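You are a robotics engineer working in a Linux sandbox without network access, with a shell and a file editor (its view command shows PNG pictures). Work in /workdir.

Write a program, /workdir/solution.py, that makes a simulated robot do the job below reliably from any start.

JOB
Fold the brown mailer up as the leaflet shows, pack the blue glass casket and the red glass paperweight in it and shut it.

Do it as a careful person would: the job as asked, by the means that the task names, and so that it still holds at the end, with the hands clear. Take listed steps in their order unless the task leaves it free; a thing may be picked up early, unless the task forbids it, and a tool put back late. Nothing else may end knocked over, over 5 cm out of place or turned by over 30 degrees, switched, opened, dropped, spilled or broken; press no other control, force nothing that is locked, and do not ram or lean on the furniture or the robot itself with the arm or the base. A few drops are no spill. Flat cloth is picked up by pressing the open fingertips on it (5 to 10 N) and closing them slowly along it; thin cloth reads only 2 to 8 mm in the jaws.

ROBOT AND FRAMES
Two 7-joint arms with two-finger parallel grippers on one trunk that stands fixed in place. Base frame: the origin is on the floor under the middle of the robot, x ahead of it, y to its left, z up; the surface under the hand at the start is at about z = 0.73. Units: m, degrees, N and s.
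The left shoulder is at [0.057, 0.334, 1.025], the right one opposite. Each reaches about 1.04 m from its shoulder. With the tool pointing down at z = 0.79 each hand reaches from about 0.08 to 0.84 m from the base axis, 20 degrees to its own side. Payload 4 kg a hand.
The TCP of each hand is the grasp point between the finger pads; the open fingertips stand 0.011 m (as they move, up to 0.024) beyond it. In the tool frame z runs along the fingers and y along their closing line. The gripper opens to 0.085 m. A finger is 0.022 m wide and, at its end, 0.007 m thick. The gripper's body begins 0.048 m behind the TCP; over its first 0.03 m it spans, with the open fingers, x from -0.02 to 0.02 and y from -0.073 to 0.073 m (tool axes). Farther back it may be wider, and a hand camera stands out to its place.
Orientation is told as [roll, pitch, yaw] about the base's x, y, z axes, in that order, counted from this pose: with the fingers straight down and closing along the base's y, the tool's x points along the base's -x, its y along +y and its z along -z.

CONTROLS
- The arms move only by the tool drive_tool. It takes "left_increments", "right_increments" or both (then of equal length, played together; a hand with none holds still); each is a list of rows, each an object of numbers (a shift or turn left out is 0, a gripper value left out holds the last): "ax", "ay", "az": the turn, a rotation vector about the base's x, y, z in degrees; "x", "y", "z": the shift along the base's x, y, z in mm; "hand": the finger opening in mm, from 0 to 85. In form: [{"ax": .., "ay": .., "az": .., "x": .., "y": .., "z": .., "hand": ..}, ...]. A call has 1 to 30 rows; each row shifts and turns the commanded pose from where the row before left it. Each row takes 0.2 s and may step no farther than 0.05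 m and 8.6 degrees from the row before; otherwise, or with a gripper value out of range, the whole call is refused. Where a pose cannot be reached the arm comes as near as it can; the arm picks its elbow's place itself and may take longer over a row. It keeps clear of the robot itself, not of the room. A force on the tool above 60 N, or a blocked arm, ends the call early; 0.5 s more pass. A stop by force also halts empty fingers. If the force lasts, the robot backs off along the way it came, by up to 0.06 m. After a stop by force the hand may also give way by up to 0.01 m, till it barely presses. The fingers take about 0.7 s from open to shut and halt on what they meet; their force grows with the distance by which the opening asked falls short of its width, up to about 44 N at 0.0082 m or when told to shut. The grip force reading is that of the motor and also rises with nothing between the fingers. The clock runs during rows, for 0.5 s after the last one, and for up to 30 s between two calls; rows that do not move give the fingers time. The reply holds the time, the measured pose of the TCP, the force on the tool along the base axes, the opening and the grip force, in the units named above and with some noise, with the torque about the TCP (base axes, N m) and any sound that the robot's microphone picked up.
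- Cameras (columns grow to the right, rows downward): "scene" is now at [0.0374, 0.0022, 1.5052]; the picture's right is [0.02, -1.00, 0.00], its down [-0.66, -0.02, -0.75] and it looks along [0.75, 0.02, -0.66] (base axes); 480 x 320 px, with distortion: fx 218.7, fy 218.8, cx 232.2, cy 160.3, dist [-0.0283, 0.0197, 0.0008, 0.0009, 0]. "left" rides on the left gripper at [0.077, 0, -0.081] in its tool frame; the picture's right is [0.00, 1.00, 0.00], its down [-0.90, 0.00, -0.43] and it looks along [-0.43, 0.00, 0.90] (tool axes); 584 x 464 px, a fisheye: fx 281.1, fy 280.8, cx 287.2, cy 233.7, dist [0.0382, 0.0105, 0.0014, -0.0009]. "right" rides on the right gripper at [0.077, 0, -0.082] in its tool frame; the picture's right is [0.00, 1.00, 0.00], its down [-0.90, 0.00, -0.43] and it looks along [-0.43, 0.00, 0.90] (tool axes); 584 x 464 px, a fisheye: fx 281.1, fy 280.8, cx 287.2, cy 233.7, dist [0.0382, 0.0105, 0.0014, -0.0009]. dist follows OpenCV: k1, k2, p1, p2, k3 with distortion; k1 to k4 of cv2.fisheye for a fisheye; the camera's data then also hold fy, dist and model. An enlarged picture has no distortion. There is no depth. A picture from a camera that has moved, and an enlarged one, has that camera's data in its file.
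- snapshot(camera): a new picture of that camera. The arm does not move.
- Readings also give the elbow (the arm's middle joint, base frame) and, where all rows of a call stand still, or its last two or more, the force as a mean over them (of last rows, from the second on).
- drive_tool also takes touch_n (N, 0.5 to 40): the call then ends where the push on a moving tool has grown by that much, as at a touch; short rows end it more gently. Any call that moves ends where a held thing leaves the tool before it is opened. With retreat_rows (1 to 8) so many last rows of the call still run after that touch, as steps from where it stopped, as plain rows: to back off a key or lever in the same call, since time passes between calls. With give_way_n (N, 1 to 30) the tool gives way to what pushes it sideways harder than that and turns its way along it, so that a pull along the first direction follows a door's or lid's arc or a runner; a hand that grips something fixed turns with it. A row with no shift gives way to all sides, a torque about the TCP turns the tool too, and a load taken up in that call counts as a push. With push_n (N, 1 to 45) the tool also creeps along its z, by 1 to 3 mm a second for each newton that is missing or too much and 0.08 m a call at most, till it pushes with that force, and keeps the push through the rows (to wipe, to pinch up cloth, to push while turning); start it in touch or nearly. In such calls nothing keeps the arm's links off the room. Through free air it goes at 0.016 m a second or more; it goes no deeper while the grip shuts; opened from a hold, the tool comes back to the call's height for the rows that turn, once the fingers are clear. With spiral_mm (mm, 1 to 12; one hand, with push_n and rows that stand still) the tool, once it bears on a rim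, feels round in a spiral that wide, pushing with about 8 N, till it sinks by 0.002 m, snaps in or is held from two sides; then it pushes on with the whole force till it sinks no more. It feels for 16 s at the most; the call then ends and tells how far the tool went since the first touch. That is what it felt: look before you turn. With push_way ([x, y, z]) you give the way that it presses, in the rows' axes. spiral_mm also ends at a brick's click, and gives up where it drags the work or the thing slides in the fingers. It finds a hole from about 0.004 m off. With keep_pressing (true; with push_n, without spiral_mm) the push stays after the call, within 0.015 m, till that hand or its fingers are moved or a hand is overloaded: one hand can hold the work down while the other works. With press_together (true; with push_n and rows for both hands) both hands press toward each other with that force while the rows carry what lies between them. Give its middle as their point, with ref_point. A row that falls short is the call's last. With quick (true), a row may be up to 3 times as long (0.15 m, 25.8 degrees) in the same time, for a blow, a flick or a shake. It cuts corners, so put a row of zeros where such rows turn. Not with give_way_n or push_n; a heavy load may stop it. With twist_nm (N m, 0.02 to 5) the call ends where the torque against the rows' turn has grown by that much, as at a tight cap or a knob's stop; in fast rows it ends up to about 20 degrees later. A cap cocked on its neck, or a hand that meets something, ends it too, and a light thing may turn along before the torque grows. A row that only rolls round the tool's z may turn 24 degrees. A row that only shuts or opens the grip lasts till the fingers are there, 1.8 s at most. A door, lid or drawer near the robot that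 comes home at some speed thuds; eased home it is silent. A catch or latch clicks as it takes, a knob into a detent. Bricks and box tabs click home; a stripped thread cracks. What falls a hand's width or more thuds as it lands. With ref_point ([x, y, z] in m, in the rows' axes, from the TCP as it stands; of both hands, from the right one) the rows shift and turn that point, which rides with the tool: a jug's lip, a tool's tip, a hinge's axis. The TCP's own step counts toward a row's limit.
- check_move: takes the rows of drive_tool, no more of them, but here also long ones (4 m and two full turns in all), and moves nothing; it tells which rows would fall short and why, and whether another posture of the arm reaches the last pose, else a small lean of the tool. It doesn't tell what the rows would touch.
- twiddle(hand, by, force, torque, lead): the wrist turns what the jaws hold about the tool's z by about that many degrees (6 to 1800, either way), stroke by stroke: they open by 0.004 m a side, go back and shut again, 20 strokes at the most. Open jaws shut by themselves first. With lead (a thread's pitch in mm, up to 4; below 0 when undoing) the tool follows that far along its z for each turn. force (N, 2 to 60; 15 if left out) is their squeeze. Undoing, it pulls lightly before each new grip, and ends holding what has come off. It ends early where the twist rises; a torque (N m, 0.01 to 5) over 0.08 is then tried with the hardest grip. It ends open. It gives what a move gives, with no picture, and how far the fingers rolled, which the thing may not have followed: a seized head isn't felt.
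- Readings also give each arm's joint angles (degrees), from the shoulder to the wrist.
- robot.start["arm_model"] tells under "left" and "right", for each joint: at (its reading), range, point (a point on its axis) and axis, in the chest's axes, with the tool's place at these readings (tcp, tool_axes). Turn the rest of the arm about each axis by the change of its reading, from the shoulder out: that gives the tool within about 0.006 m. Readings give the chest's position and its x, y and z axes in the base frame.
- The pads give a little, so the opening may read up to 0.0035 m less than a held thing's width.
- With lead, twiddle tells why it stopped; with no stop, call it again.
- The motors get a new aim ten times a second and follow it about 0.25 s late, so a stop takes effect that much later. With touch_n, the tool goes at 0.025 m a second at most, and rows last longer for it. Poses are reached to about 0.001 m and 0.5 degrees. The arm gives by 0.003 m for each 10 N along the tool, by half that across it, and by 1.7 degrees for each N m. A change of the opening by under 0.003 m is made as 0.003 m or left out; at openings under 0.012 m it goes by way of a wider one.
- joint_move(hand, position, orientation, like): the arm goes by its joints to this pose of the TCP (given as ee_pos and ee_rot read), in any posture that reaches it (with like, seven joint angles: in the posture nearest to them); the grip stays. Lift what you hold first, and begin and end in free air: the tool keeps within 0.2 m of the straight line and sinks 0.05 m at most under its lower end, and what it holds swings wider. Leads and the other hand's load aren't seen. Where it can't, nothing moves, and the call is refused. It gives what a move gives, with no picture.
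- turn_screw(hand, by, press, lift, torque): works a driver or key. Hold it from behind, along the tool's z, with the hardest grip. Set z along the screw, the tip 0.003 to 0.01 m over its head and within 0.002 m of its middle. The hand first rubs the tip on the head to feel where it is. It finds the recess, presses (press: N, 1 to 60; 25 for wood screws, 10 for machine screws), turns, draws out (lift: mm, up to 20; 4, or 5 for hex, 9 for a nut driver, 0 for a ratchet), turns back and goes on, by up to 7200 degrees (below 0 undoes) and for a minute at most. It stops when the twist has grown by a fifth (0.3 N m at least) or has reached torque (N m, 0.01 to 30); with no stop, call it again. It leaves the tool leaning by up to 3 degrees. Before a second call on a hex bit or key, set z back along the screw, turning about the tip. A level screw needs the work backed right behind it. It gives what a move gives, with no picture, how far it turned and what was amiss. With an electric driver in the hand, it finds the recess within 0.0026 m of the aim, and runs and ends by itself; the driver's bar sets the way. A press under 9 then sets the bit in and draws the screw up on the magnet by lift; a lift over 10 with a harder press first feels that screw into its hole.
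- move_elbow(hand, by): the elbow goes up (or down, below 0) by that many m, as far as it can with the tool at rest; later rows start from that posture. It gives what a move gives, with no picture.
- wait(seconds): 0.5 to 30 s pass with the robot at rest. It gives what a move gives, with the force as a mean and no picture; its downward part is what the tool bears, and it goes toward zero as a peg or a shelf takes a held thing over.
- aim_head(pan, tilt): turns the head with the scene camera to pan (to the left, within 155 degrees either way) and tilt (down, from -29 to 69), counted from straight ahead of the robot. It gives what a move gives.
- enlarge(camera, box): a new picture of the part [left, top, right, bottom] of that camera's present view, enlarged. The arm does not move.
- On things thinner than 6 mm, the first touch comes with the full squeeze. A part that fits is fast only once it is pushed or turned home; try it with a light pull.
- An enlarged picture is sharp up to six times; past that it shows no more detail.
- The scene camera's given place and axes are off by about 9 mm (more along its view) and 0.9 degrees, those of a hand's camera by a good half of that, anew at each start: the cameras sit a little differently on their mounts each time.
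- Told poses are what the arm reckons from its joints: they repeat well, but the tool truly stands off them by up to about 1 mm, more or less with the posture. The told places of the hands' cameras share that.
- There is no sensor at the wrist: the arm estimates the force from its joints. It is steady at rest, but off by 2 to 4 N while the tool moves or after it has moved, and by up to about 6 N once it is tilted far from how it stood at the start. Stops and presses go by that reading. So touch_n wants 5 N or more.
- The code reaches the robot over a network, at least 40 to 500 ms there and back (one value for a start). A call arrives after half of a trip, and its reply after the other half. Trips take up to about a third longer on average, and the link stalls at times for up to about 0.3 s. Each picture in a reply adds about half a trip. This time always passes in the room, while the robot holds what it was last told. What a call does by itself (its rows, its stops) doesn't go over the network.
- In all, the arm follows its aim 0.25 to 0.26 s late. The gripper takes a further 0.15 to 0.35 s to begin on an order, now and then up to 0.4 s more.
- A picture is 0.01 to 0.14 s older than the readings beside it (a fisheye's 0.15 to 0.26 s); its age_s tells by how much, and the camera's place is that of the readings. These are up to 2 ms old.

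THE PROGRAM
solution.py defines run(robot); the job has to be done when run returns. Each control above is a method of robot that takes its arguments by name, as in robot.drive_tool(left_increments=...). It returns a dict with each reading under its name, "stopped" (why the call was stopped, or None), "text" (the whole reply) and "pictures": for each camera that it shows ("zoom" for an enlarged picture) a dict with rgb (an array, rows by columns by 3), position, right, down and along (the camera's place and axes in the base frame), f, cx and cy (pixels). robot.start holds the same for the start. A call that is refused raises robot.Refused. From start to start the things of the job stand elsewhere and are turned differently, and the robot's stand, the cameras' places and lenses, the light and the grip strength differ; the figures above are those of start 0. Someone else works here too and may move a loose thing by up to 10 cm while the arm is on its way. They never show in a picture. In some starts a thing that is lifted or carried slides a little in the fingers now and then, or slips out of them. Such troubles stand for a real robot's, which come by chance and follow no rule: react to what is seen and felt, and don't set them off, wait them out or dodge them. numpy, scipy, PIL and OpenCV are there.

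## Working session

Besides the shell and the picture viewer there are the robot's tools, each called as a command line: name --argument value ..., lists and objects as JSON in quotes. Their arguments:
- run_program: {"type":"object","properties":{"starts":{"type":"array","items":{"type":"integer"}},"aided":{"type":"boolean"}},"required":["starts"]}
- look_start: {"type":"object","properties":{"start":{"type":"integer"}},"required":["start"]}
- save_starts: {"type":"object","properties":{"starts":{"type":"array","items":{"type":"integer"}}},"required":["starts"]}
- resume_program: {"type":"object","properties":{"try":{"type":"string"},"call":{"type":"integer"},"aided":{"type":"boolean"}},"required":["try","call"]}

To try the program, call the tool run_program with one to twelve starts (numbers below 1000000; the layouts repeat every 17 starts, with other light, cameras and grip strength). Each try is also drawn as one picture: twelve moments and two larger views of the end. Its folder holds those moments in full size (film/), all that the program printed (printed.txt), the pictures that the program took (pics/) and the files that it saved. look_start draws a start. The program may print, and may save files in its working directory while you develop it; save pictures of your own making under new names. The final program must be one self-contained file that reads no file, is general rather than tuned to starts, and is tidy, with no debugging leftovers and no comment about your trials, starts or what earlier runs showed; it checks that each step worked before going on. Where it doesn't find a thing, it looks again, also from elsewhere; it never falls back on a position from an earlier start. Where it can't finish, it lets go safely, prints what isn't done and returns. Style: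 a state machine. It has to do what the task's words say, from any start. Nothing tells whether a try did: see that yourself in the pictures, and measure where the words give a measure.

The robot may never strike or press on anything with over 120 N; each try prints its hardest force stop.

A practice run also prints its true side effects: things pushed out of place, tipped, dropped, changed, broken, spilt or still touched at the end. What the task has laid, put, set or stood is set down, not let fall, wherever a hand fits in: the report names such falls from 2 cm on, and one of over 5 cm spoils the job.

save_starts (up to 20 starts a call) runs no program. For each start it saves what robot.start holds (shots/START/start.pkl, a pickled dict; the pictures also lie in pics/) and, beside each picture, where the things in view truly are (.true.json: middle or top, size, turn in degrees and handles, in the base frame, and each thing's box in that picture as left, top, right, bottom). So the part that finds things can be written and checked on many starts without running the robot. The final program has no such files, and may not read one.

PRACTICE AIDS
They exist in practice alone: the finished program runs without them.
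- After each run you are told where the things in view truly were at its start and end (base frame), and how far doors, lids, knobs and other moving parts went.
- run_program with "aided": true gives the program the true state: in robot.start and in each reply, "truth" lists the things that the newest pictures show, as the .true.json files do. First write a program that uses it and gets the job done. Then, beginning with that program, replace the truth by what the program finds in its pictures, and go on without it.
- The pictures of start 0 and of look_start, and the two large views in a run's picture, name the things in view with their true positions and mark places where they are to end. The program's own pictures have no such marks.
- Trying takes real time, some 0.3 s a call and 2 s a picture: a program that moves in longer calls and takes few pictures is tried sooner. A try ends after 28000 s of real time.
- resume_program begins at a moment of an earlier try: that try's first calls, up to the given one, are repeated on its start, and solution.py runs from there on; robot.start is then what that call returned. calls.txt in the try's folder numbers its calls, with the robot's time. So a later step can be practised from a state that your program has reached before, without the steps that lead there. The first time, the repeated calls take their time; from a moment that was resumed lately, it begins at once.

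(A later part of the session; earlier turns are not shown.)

View /workdir/tmp/ov_scene.png

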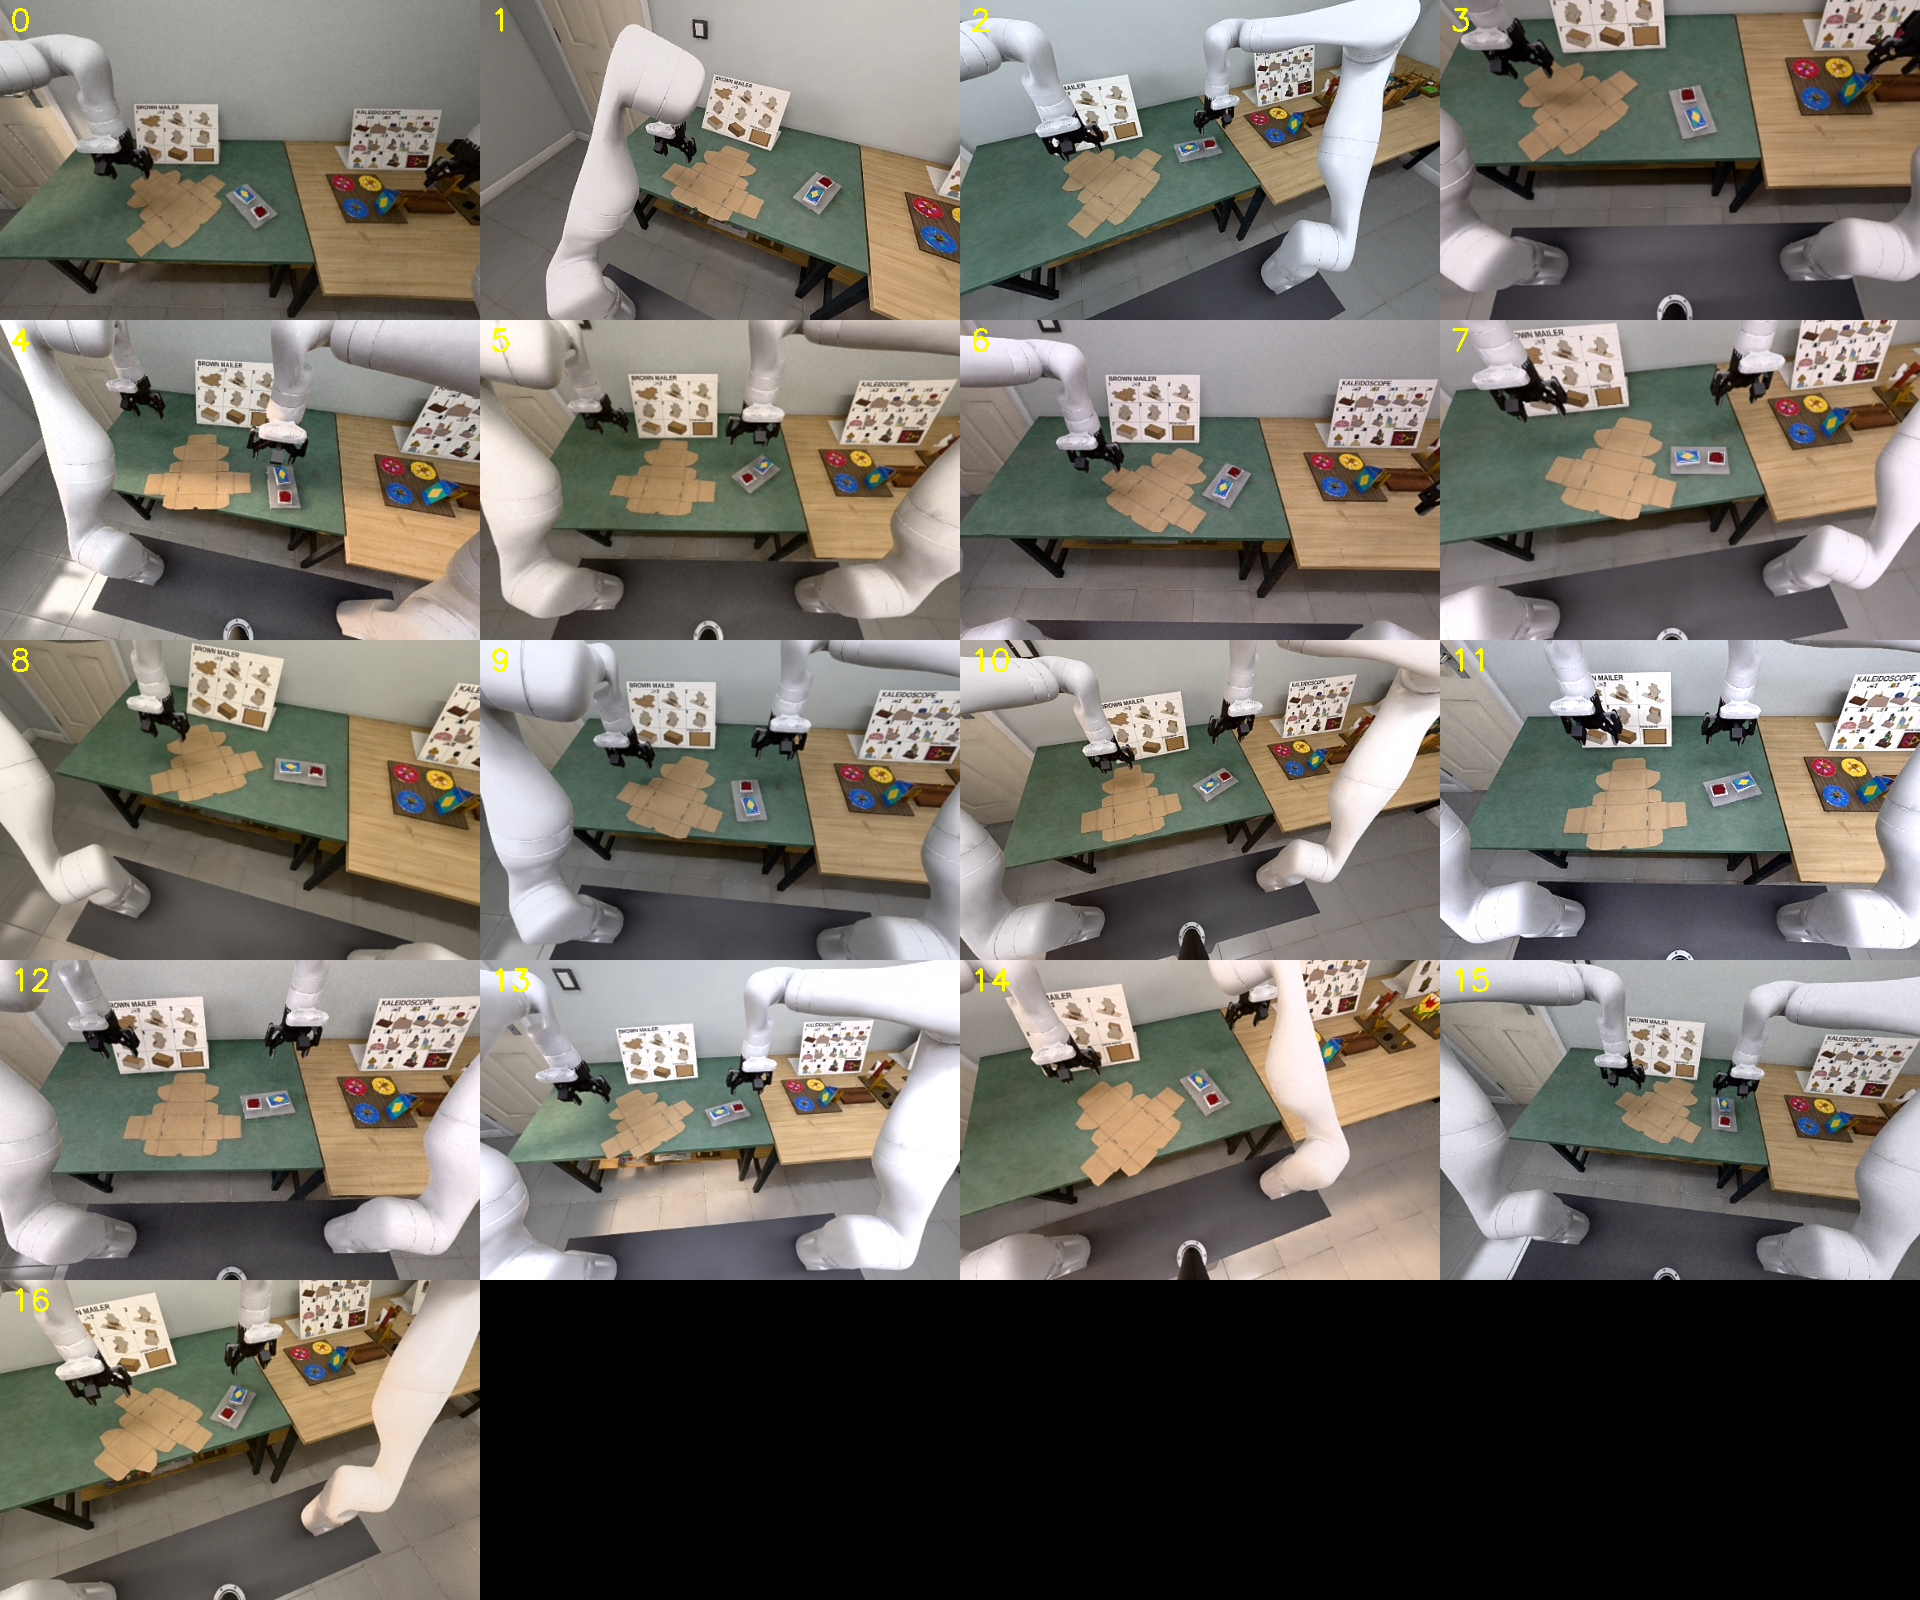

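```bash
cd /workdir; cat > solution.py <<'E'
import numpy as np, cv2
def save(n,p): cv2.imwrite(n+'.png',p['rgb'][:,:,::-1])
def run(robot):
    print(robot.start['truth'])
    r=robot.enlarge(camera='scene',box=[140,45,250,130]); save('leaf_scene',r['pictures']['zoom'])
    print({k:v for k,v in r['pictures']['zoom'].items() if k!='rgb'}, r['pictures']['zoom']['rgb'].shape)
    print(r.keys())
    r=robot.joint_move(hand='left',position=[0.66,0.22,0.90],orientation=[0,-45,0])
    print(r['text'])
    r=robot.snapshot(camera='left'); save('leaf_left',r['pictures']['left'])
    print(r['truth'])
    r=robot.enlarge(camera='left',box=[140,100,440,340]); save('leaf_left_z',r['pictures']['zoom'])
E
```

```text
(no output)
```

run_program --starts '[5]' --aided true

```text
start 5: the program ran to its end; ended at 7 s after 4 calls; force stops 0; side effects: none; picture: runs/002_start5/film.png
truly, at the start (base frame, m): brown mailer middle [0.465, 0.213, 0.731], turned -93.0 degrees; blue glass casket middle [0.581, -0.246, 0.752], turned -134.0 degrees; brown mailer inside top [0.469, 0.213, 0.733], turned -93.0 degrees; red glass paperweight middle [0.513, -0.166, 0.75], turned 124.0 degrees; brown mailer left back ear middle [0.561, 0.318, 0.731], turned to 0.0 degrees (shut 90.0, open 0.0); brown mailer left wall top middle [0.475, 0.373, 0.731], turned to 0.0 degrees (shut 90.0, open 0.0); brown mailer left lid wing middle [0.65, 0.304, 0.731], turned to 0.0 degrees (shut 90.0, open 0.0); brown mailer left inner wall middle [0.477, 0.409, 0.731], turned to 0.0 degrees (shut 90.0, open 0.0); brown mailer left outer wall middle [0.473, 0.335, 0.731], turned to -0.0 degrees (shut 90.0, open 0.0); brown mailer back wall middle [0.556, 0.208, 0.731],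 turned to -0.0 degrees (shut 90.0, open 0.0); brown mailer lid middle [0.645, 0.202, 0.731], turned to -0.0 degrees (shut 90.0, open 0.0); brown mailer left front ear middle [0.383, 0.328, 0.731], turned to -0.0 degrees (shut 90.0, open 0.0); brown mailer tuck flap middle [0.729, 0.197, 0.731], turned to -0.0 degrees (shut 90.0, open 0.0); brown mailer right inner wall middle [0.454, 0.017, 0.731], turned to 0.0 degrees (shut 90.0, open 0.0); order board middle [0.552, -0.212, 0.735], turned -140.0 degrees; brown mailer front wall middle [0.375, 0.218, 0.731], turned to 0.0 degrees (shut 90.0, open 0.0)
truly, at the end (base frame, m): brown mailer middle [0.465, 0.213, 0.731], turned -93.0 degrees; blue glass casket middle [0.581, -0.246, 0.752], turned -134.0 degrees; brown mailer inside top [0.469, 0.213, 0.733], turned -93.0 degrees; red glass paperweight middle [0.513, -0.166, 0.75], turned 124.0 degrees; brown mailer lid middle [0.645, 0.202, 0.731], turned to -0.0 degrees (shut 90.0, open 0.0); brown mailer tuck flap middle [0.729, 0.197, 0.731], turned to -0.0 degrees (shut 90.0, open 0.0); brown mailer left lid wing middle [0.65, 0.304, 0.731], turned to 0.0 degrees (shut 90.0, open 0.0); brown mailer back wall middle [0.556, 0.208, 0.731], turned to -0.0 degrees (shut 90.0, open 0.0); brown mailer right lid wing middle [0.638, 0.1, 0.731], turned to 0.0 degrees (shut 90.0, open 0.0); brown mailer left back ear middle [0.561, 0.318, 0.731], turned to 0.0 degrees (shut 90.0, open 0.0); mailer leaflet middle [0.878, 0.184, 0.863], turned -89.0 degrees; brown mailer right back ear middle [0.548, 0.098, 0.731], turned to 0.0 degrees (shut 90.0, open 0.0); brown mailer left outer wall middle [0.473, 0.335, 0.731], turned to -0.0 degrees (shut 90.0, open 0.0); brown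 mailer right outer wall middle [0.458, 0.091, 0.731], turned to -0.0 degrees (shut 90.0, open 0.0); brown mailer left wall top middle [0.475, 0.373, 0.731], turned to 0.0 degrees (shut 90.0, open 0.0); brown mailer left inner wall middle [0.477, 0.409, 0.731], turned to 0.0 degrees (shut 90.0, open 0.0)
truly, parts that move: brown mailer left back ear turns from 90 (shut) to 0 (open) degrees: 0 at the start, 0 to 0 on the way, 0 at the end; brown mailer left wall top turns from 90 (shut) to 0 (open) degrees: 0 at the start, 0 to 0 on the way, 0 at the end; brown mailer left lid wing turns from 90 (shut) to 0 (open) degrees: 0 at the start, 0 to 0 on the way, 0 at the end; brown mailer left inner wall turns from 90 (shut) to 0 (open) degrees: 0 at the start, 0 to 0 on the way, 0 at the end; brown mailer left outer wall turns from 90 (shut) to 0 (open) degrees: -0 at the start, -0 to -0 on the way, -0 at the end; brown mailer back wall turns from 90 (shut) to 0 (open) degrees: -0 at the start, -0 to -0 on the way, -0 at the end; brown mailer lid turns from 90 (shut) to 0 (open) degrees: -0 at the start, -0 to -0 on the way, -0 at the end; brown mailer left front ear turns from 90 (shut) to 0 (open) degrees: -0 at the start, -0 to -0 on the way, -0 at the end
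: [0.06, 0.053, 0.021], 'yaw': 124.0, 'tilt': 0, 'foot_top_z': [0.74, 0.761]}, {'name': 'brown mailer lid', 'centre': [0.645, 0.202, 0.731], 'moves': 'turns', 'axis': [-0.06, -1.0, 0.0], 'pivot': [0.59, 0.206, 0.731], 'now': -0.0, 'shut_open': [90.0, 0.0]}, {'name': 'brown mailer tuck flap', 'centre': [0.729, 0.197, 0.731], 'handles': [[0.752, 0.196, 0.731]], 'moves': 'turns', 'axis': [-0.06, -1.0, 0.0], 'pivot': [0.699, 0.199, 0.731], 'now': -0.0, 'shut_open': [90.0, 0.0]}, {'name': 'brown mailer left lid wing', 'centre': [0.65, 0.304, 0.731], 'handles': [[0.663, 0.33, 0.731]], 'moves': 'turns', 'axis': [1.0, -0.06, 0.0], 'pivot': [0.647, 0.279, 0.731], 'now': 0.0, 'shut_open': [90.0, 0.0]}, {'name': 'brown mailer back wall', 'centre': [0.556, 0.208, 0.731], 'moves': 'turns', 'axis': [-0.06, -1.0, 0.0], 'pivot': [0.522, 0.21, 0.731], 'now': -0.0, 'shut_open': [90.0, 0.0]}, {'name': 'brown mailer right lid wing', 'centre': [0.638, 0.1, 0.731], 'handles': [[0.648, 0.074, 0.731]], 'moves': 'turns', 'axis': [-1.0, 0.06, 0.0], 'pivot': [0.638, 0.126, 0.731], 'now': 0.0, 'shut_open': [90.0, 0.0]}, {'name': 'brown mailer left back ear', 'centre': [0.561, 0.318, 0.731], 'handles': [[0.558, 0.337, 0.731]], 'moves': 'turns', 'axis': [1.0, -0.06, 0.0], 'pivot': [0.561, 0.292, 0.731], 'now': 0.0, 'shut_open': [90.0, 0.0]}, {'name': 'mailer leaflet', 'centre': [0.878, 0.184, 0.863], 'size': [0.42, 0.193, 0.265], 'yaw': -89.0, 'tilt': 0, 'foot_top_z': [0.73, 0.995]}, {'name': 'brown mailer right back ear', 'centre': [0.548, 0.098, 0.731], 'handles': [[0.543, 0.079, 0.731]], 'moves': 'turns', 'axis': [-1.0, 0.06, 0.0], 'pivot': [0.551, 0.123, 0.731], 'now': 0.0, 'shut_open': [90.0, 0.0]}, {'name': 'brown mailer left outer wall', 'centre': [0.473, 0.335, 0.731], 'moves': 'turns', 'axis':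 [1.0, -0.06, 0.0], 'pivot': [0.471, 0.301, 0.731], 'now': -0.0, 'shut_open': [90.0, 0.0]}, {'name': 'brown mailer right outer wall', 'centre': [0.458, 0.091, 0.731], 'moves': 'turns', 'axis': [-1.0, 0.06, 0.0], 'pivot': [0.46, 0.125, 0.731], 'now': -0.0, 'shut_open': [90.0, 0.0]}, {'name': 'brown mailer left wall top', 'centre': [0.475, 0.373, 0.731], 'moves': 'turns', 'axis': [1.0, -0.06, 0.0], 'pivot': [0.475, 0.369, 0.731], 'now': 0.0, 'shut_open': [90.0, 0.0]}, {'name': 'brown mailer left inner wall', 'centre': [0.477, 0.409, 0.731], 'handles': [[0.479, 0.435, 0.731]], 'moves': 'turns', 'axis': [1.0, -0.06, 0.0], 'pivot': [0.475, 0.376, 0.731], 'now': 0.0, 'shut_open': [90.0, 0.0]}]
```

```bash
cd /workdir; ls -R runs; cat runs/002_start5/calls.txt; cut -c1-300 runs/002_start5/printed.txt
```

```text
runs:
002_start5

runs/002_start5:
calls.txt
film
film.png
leaf_left.png
leaf_left_z.png
leaf_scene.png
pics
printed.txt
solution.py

runs/002_start5/film:
00_0s.png
01_0s.png
02_0s.png
03_6s.png
04_6s.png
05_6s.png
06_6s.png
07_6s.png
08_6s.png
09_7s.png
10_7s.png
11_7s.png

runs/002_start5/pics:
000_left.json
000_left.png
000_right.json
000_right.png
000_scene.json
000_scene.png
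001_zoom.json
001_zoom.png
004_left.json
004_left.png
005_zoom.json
005_zoom.png
1 0.2 s enlarge
2 6.0 s joint_move
3 6.2 s snapshot
4 6.7 s enlarge
[{'name': 'brown mailer', 'centre': [0.465, 0.213, 0.731], 'size': [0.176, 0.113, 0.003], 'yaw': -93.0, 'tilt': 0, 'foot_top_z': [0.73, 0.733]}, {'name': 'blue glass casket', 'centre': [0.581, -0.246, 0.752], 'size': [0.054, 0.086, 0.024], 'yaw': -134.0, 'tilt': 0, 'foot_top_z': [0.74, 0.764]}, {'na
{'position': array([2.1100e-02, 3.0000e-04, 1.4824e+00]), 'right': array([ 0.0037, -1.    ,  0.    ]), 'down': array([-0.8375, -0.0031, -0.5464]), 'along': array([ 0.5464,  0.002 , -0.8375]), 'f': 708.2, 'cx': 379.6, 'cy': 432.1, 'age_s': 0.032} (320, 480, 3)
dict_keys(['stopped', 'text', '3.70 times; it has an f, cx and cy of its own', 'truth', 'pictures'])
time_s: 6.0
left_ee_pos: [0.6597, 0.22, 0.9]
left_ee_rot: [-0.2, -45.0, 0.1]
left_ft_force: [1.9, 0.8, 2.6]
left_torque: [-0.27, 0.5, -0.18]
left_gripper_width: 0.0851
left_gripper_force: 0.0
left_joint angles: [6.8, 33.0, -12.6, 114.3, -56.7, -20.5, -132.7]
left_elbow: [0.2869, 0.308, 1.3779]
right_ee_pos: [0.445, -0.1156, 1.0471]
right_ee_rot: [0.0, 0.0, 0.0]
right_ft_force: [-1.5, 0.0, -0.2]
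right_torque: [0.04, -0.22, 0.0]
right_gripper_width: 0.0851
right_gripper_force: 0.1
right_joint angles: [5.5, 22.1, -34.7, 82.9, 12.6, 78.9, 139.4]
right_elbow: [0.2151, -0.3219, 1.416]
chest position: [0.0001, 0.0001, 1.0247]
chest axes: [[1.0, 0.0, 0.0], [0.0, 1.0, 0.0], [0.0, 0.0, 1.0]]
head pan, tilt: [0.2, 56.9]
[{'name': 'brown mailer', 'centre': [0.465, 0.213, 0.731], 'size': [0.176, 0.113, 0.003], 'yaw': -93.0, 'tilt': 0, 'foot_top_z': [0.73, 0.733]}, {'name': 'blue glass casket', 'centre': [0.581, -0.246, 0.752], 'size': [0.054, 0.086, 0.024], 'yaw': -134.0, 'tilt': 0, 'foot_top_z': [0.74, 0.764]}, {'na
```

View /workdir/runs/002_start5/film.png

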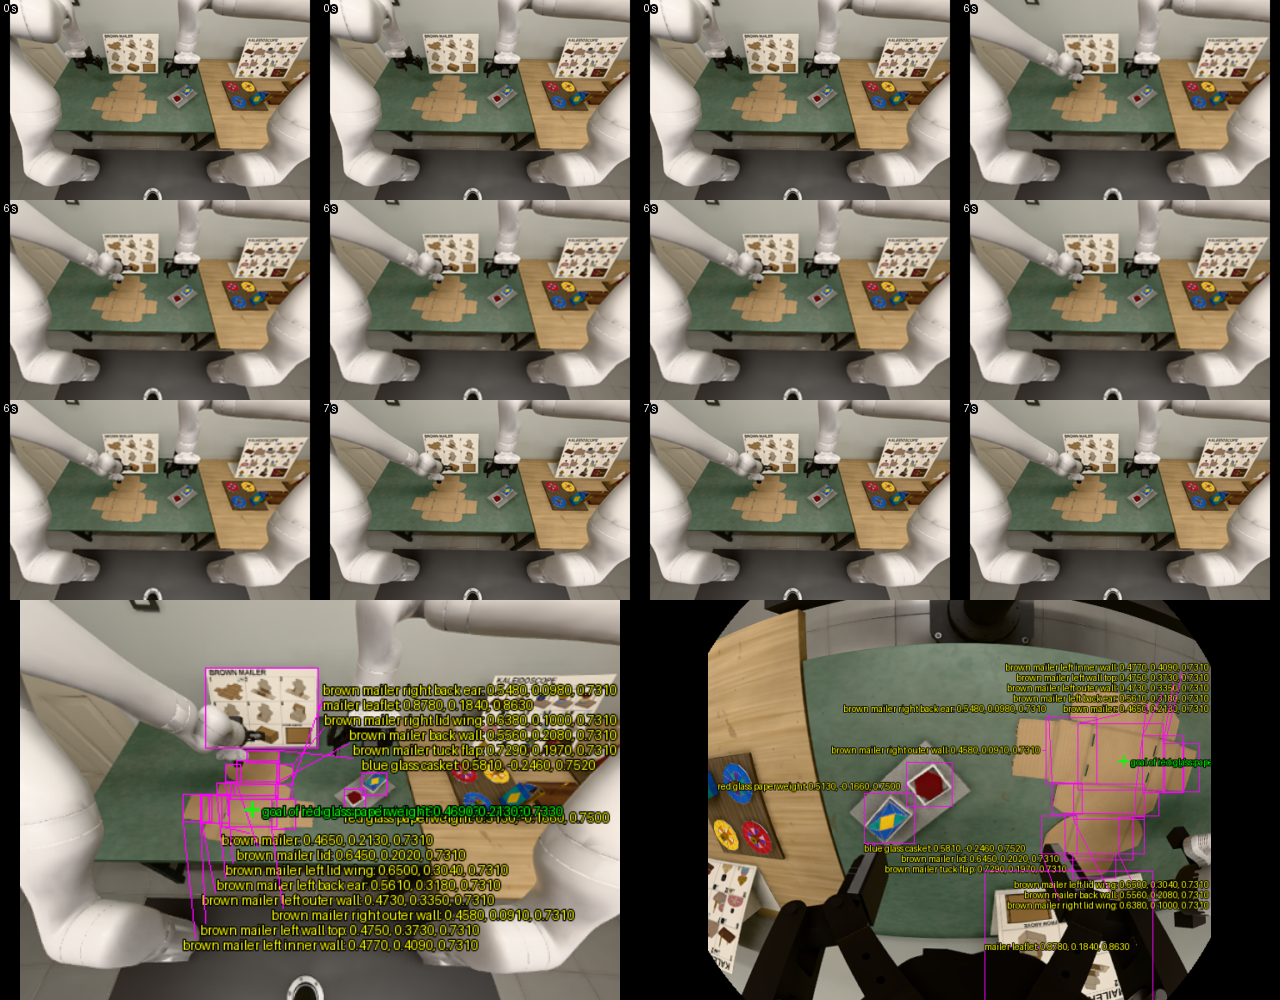

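View /workdir/runs/002_start5/leaf_scene.png

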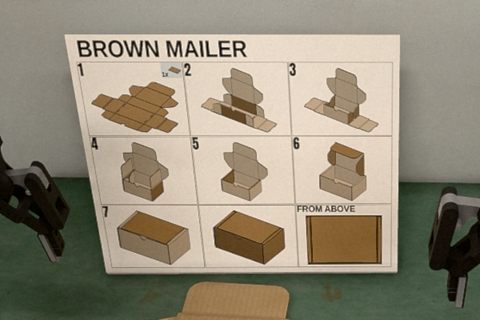

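View /workdir/runs/002_start5/leaf_left.png

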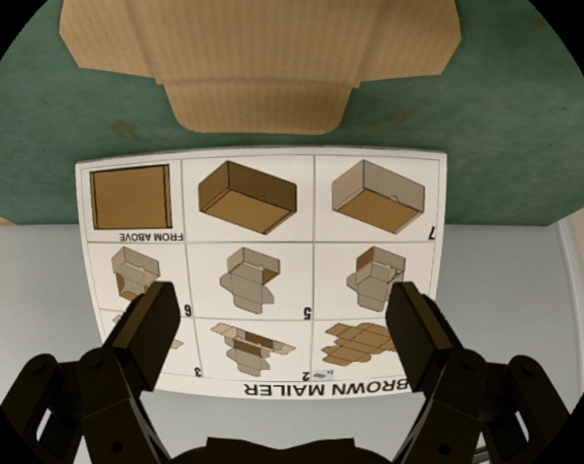

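```bash
cd /workdir; cat > solution.py <<'E'
import numpy as np, cv2, pickle
def save(n,p):
    cv2.imwrite(n+'.png',p['rgb'][:,:,::-1]); pickle.dump(p,open(n+'.pkl','wb'))
def run(robot):
    r=robot.joint_move(hand='left',position=[0.62,0.19,0.97],orientation=[0,-55,0])
    r=robot.snapshot(camera='left'); save('leaf_left',r['pictures']['left'])
    for i,(x,y) in enumerate([(a,b) for b in (140,195,250) for a in (160,240,320)]):
        r=robot.enlarge(camera='left',box=[x-10,y-10,x+110,y+85]); save('z%d'%i,r['pictures']['zoom'])
    r=robot.joint_move(hand='left',position=[0.55,0.21,0.95],orientation=[0,25,0])
    r=robot.snapshot(camera='left'); save('top',r['pictures']['left'])
    for i,(x,y) in enumerate([(a,b) for b in (40,160,280) for a in (50,210,370)]):
        r=robot.enlarge(camera='left',box=[x-10,y-10,x+180,y+140]); save('t%d'%i,r['pictures']['zoom'])
E
```

```text
(no output)
```

run_program --starts '[5]' --aided true

```text
start 5: the program ran to its end; ended at 20 s after 22 calls; force stops 0; side effects: none; picture: runs/003_start5/film.png
truly, at the start (base frame, m): brown mailer middle [0.465, 0.213, 0.731], turned -93.0 degrees; blue glass casket middle [0.581, -0.246, 0.752], turned -134.0 degrees; brown mailer inside top [0.469, 0.213, 0.733], turned -93.0 degrees; red glass paperweight middle [0.513, -0.166, 0.75], turned 124.0 degrees; brown mailer left back ear middle [0.561, 0.318, 0.731], turned to 0.0 degrees (shut 90.0, open 0.0); brown mailer left wall top middle [0.475, 0.373, 0.731], turned to 0.0 degrees (shut 90.0, open 0.0); brown mailer left lid wing middle [0.65, 0.304, 0.731], turned to 0.0 degrees (shut 90.0, open 0.0); brown mailer left inner wall middle [0.477, 0.409, 0.731], turned to 0.0 degrees (shut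 90.0, open 0.0); brown mailer left outer wall middle [0.473, 0.335, 0.731], turned to -0.0 degrees (shut 90.0, open 0.0); brown mailer back wall middle [0.556, 0.208, 0.731], turned to -0.0 degrees (shut 90.0, open 0.0); brown mailer lid middle [0.645, 0.202, 0.731], turned to -0.0 degrees (shut 90.0, open 0.0); brown mailer left front ear middle [0.383, 0.328, 0.731], turned to -0.0 degrees (shut 90.0, open 0.0); brown mailer tuck flap middle [0.729, 0.197, 0.731], turned to -0.0 degrees (shut 90.0, open 0.0); brown mailer right inner wall middle [0.454, 0.017, 0.731], turned to 0.0 degrees (shut 90.0, open 0.0); order board middle [0.552, -0.212, 0.735], turned -140.0 degrees; brown mailer front wall middle [0.375, 0.218, 0.731], turned to 0.0 degrees (shut 90.0, open 0.0)
truly, at the end (base frame, m): brown mailer middle [0.465, 0.213, 0.731], turned -93.0 degrees; blue glass casket middle [0.581, -0.246, 0.752], turned -134.0 degrees; brown mailer inside top [0.469, 0.213, 0.733], turned -93.0 degrees; red glass paperweight middle [0.513, -0.166, 0.75], turned 124.0 degrees; brown mailer back wall middle [0.556, 0.208, 0.731], turned to -0.0 degrees (shut 90.0, open 0.0); brown mailer lid middle [0.645, 0.202, 0.731], turned to -0.0 degrees (shut 90.0, open 0.0); brown mailer left back ear middle [0.561, 0.318, 0.731], turned to 0.0 degrees (shut 90.0, open 0.0); brown mailer right back ear middle [0.548, 0.098, 0.731], turned to 0.0 degrees (shut 90.0, open 0.0); brown mailer left lid wing middle [0.65, 0.304, 0.731], turned to 0.0 degrees (shut 90.0, open 0.0); brown mailer right lid wing middle [0.638, 0.1, 0.731], turned to 0.0 degrees (shut 90.0, open 0.0); brown mailer left outer wall middle [0.473, 0.335, 0.731], turned to -0.0 degrees (shut 90.0, open 0.0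); brown mailer right outer wall middle [0.458, 0.091, 0.731], turned to -0.0 degrees (shut 90.0, open 0.0); brown mailer front wall middle [0.375, 0.218, 0.731], turned to 0.0 degrees (shut 90.0, open 0.0); brown mailer left wall top middle [0.475, 0.373, 0.731], turned to 0.0 degrees (shut 90.0, open 0.0); brown mailer tuck flap middle [0.729, 0.197, 0.731], turned to -0.0 degrees (shut 90.0, open 0.0); brown mailer right wall top middle [0.456, 0.054, 0.731], turned to 0.0 degrees (shut 90.0, open 0.0)
truly, parts that move: brown mailer left back ear turns from 90 (shut) to 0 (open) degrees: 0 at the start, 0 to 0 on the way, 0 at the end; brown mailer left wall top turns from 90 (shut) to 0 (open) degrees: 0 at the start, 0 to 0 on the way, 0 at the end; brown mailer left lid wing turns from 90 (shut) to 0 (open) degrees: 0 at the start, 0 to 0 on the way, 0 at the end; brown mailer left inner wall turns from 90 (shut) to 0 (open) degrees: 0 at the start, 0 to 0 on the way, 0 at the end; brown mailer left outer wall turns from 90 (shut) to 0 (open) degrees: -0 at the start, -0 to -0 on the way, -0 at the end; brown mailer back wall turns from 90 (shut) to 0 (open) degrees: -0 at the start, -0 to -0 on the way, -0 at the end; brown mailer lid turns from 90 (shut) to 0 (open) degrees: -0 at the start, -0 to -0 on the way, -0 at the end; brown mailer left front ear turns from 90 (shut) to 0 (open) degrees: -0 at the start, -0 to -0 on the way, -0 at the end
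```

```bash
cd /workdir; python3 -c "
import cv2,numpy as np
d='runs/003_start5/'
for k in 'zt':
    ims=[cv2.imread(d+k+'%d.png'%i) for i in range(9)]
    print([i.shape for i in ims])
    m=np.vstack([np.hstack(ims[r*3:r*3+3]) for r in range(3)])
    cv2.imwrite('tmp/%s.png'%k,m[::-1,::-1])
"
```

```text
[(584, 584, 3), (584, 584, 3), (584, 584, 3), (584, 584, 3), (584, 584, 3), (584, 584, 3), (584, 584, 3), (584, 584, 3), (584, 584, 3)]
[(584, 584, 3), (584, 584, 3), (584, 584, 3), (584, 584, 3), (584, 584, 3), (584, 584, 3), (584, 584, 3), (584, 584, 3), (584, 584, 3)]
```

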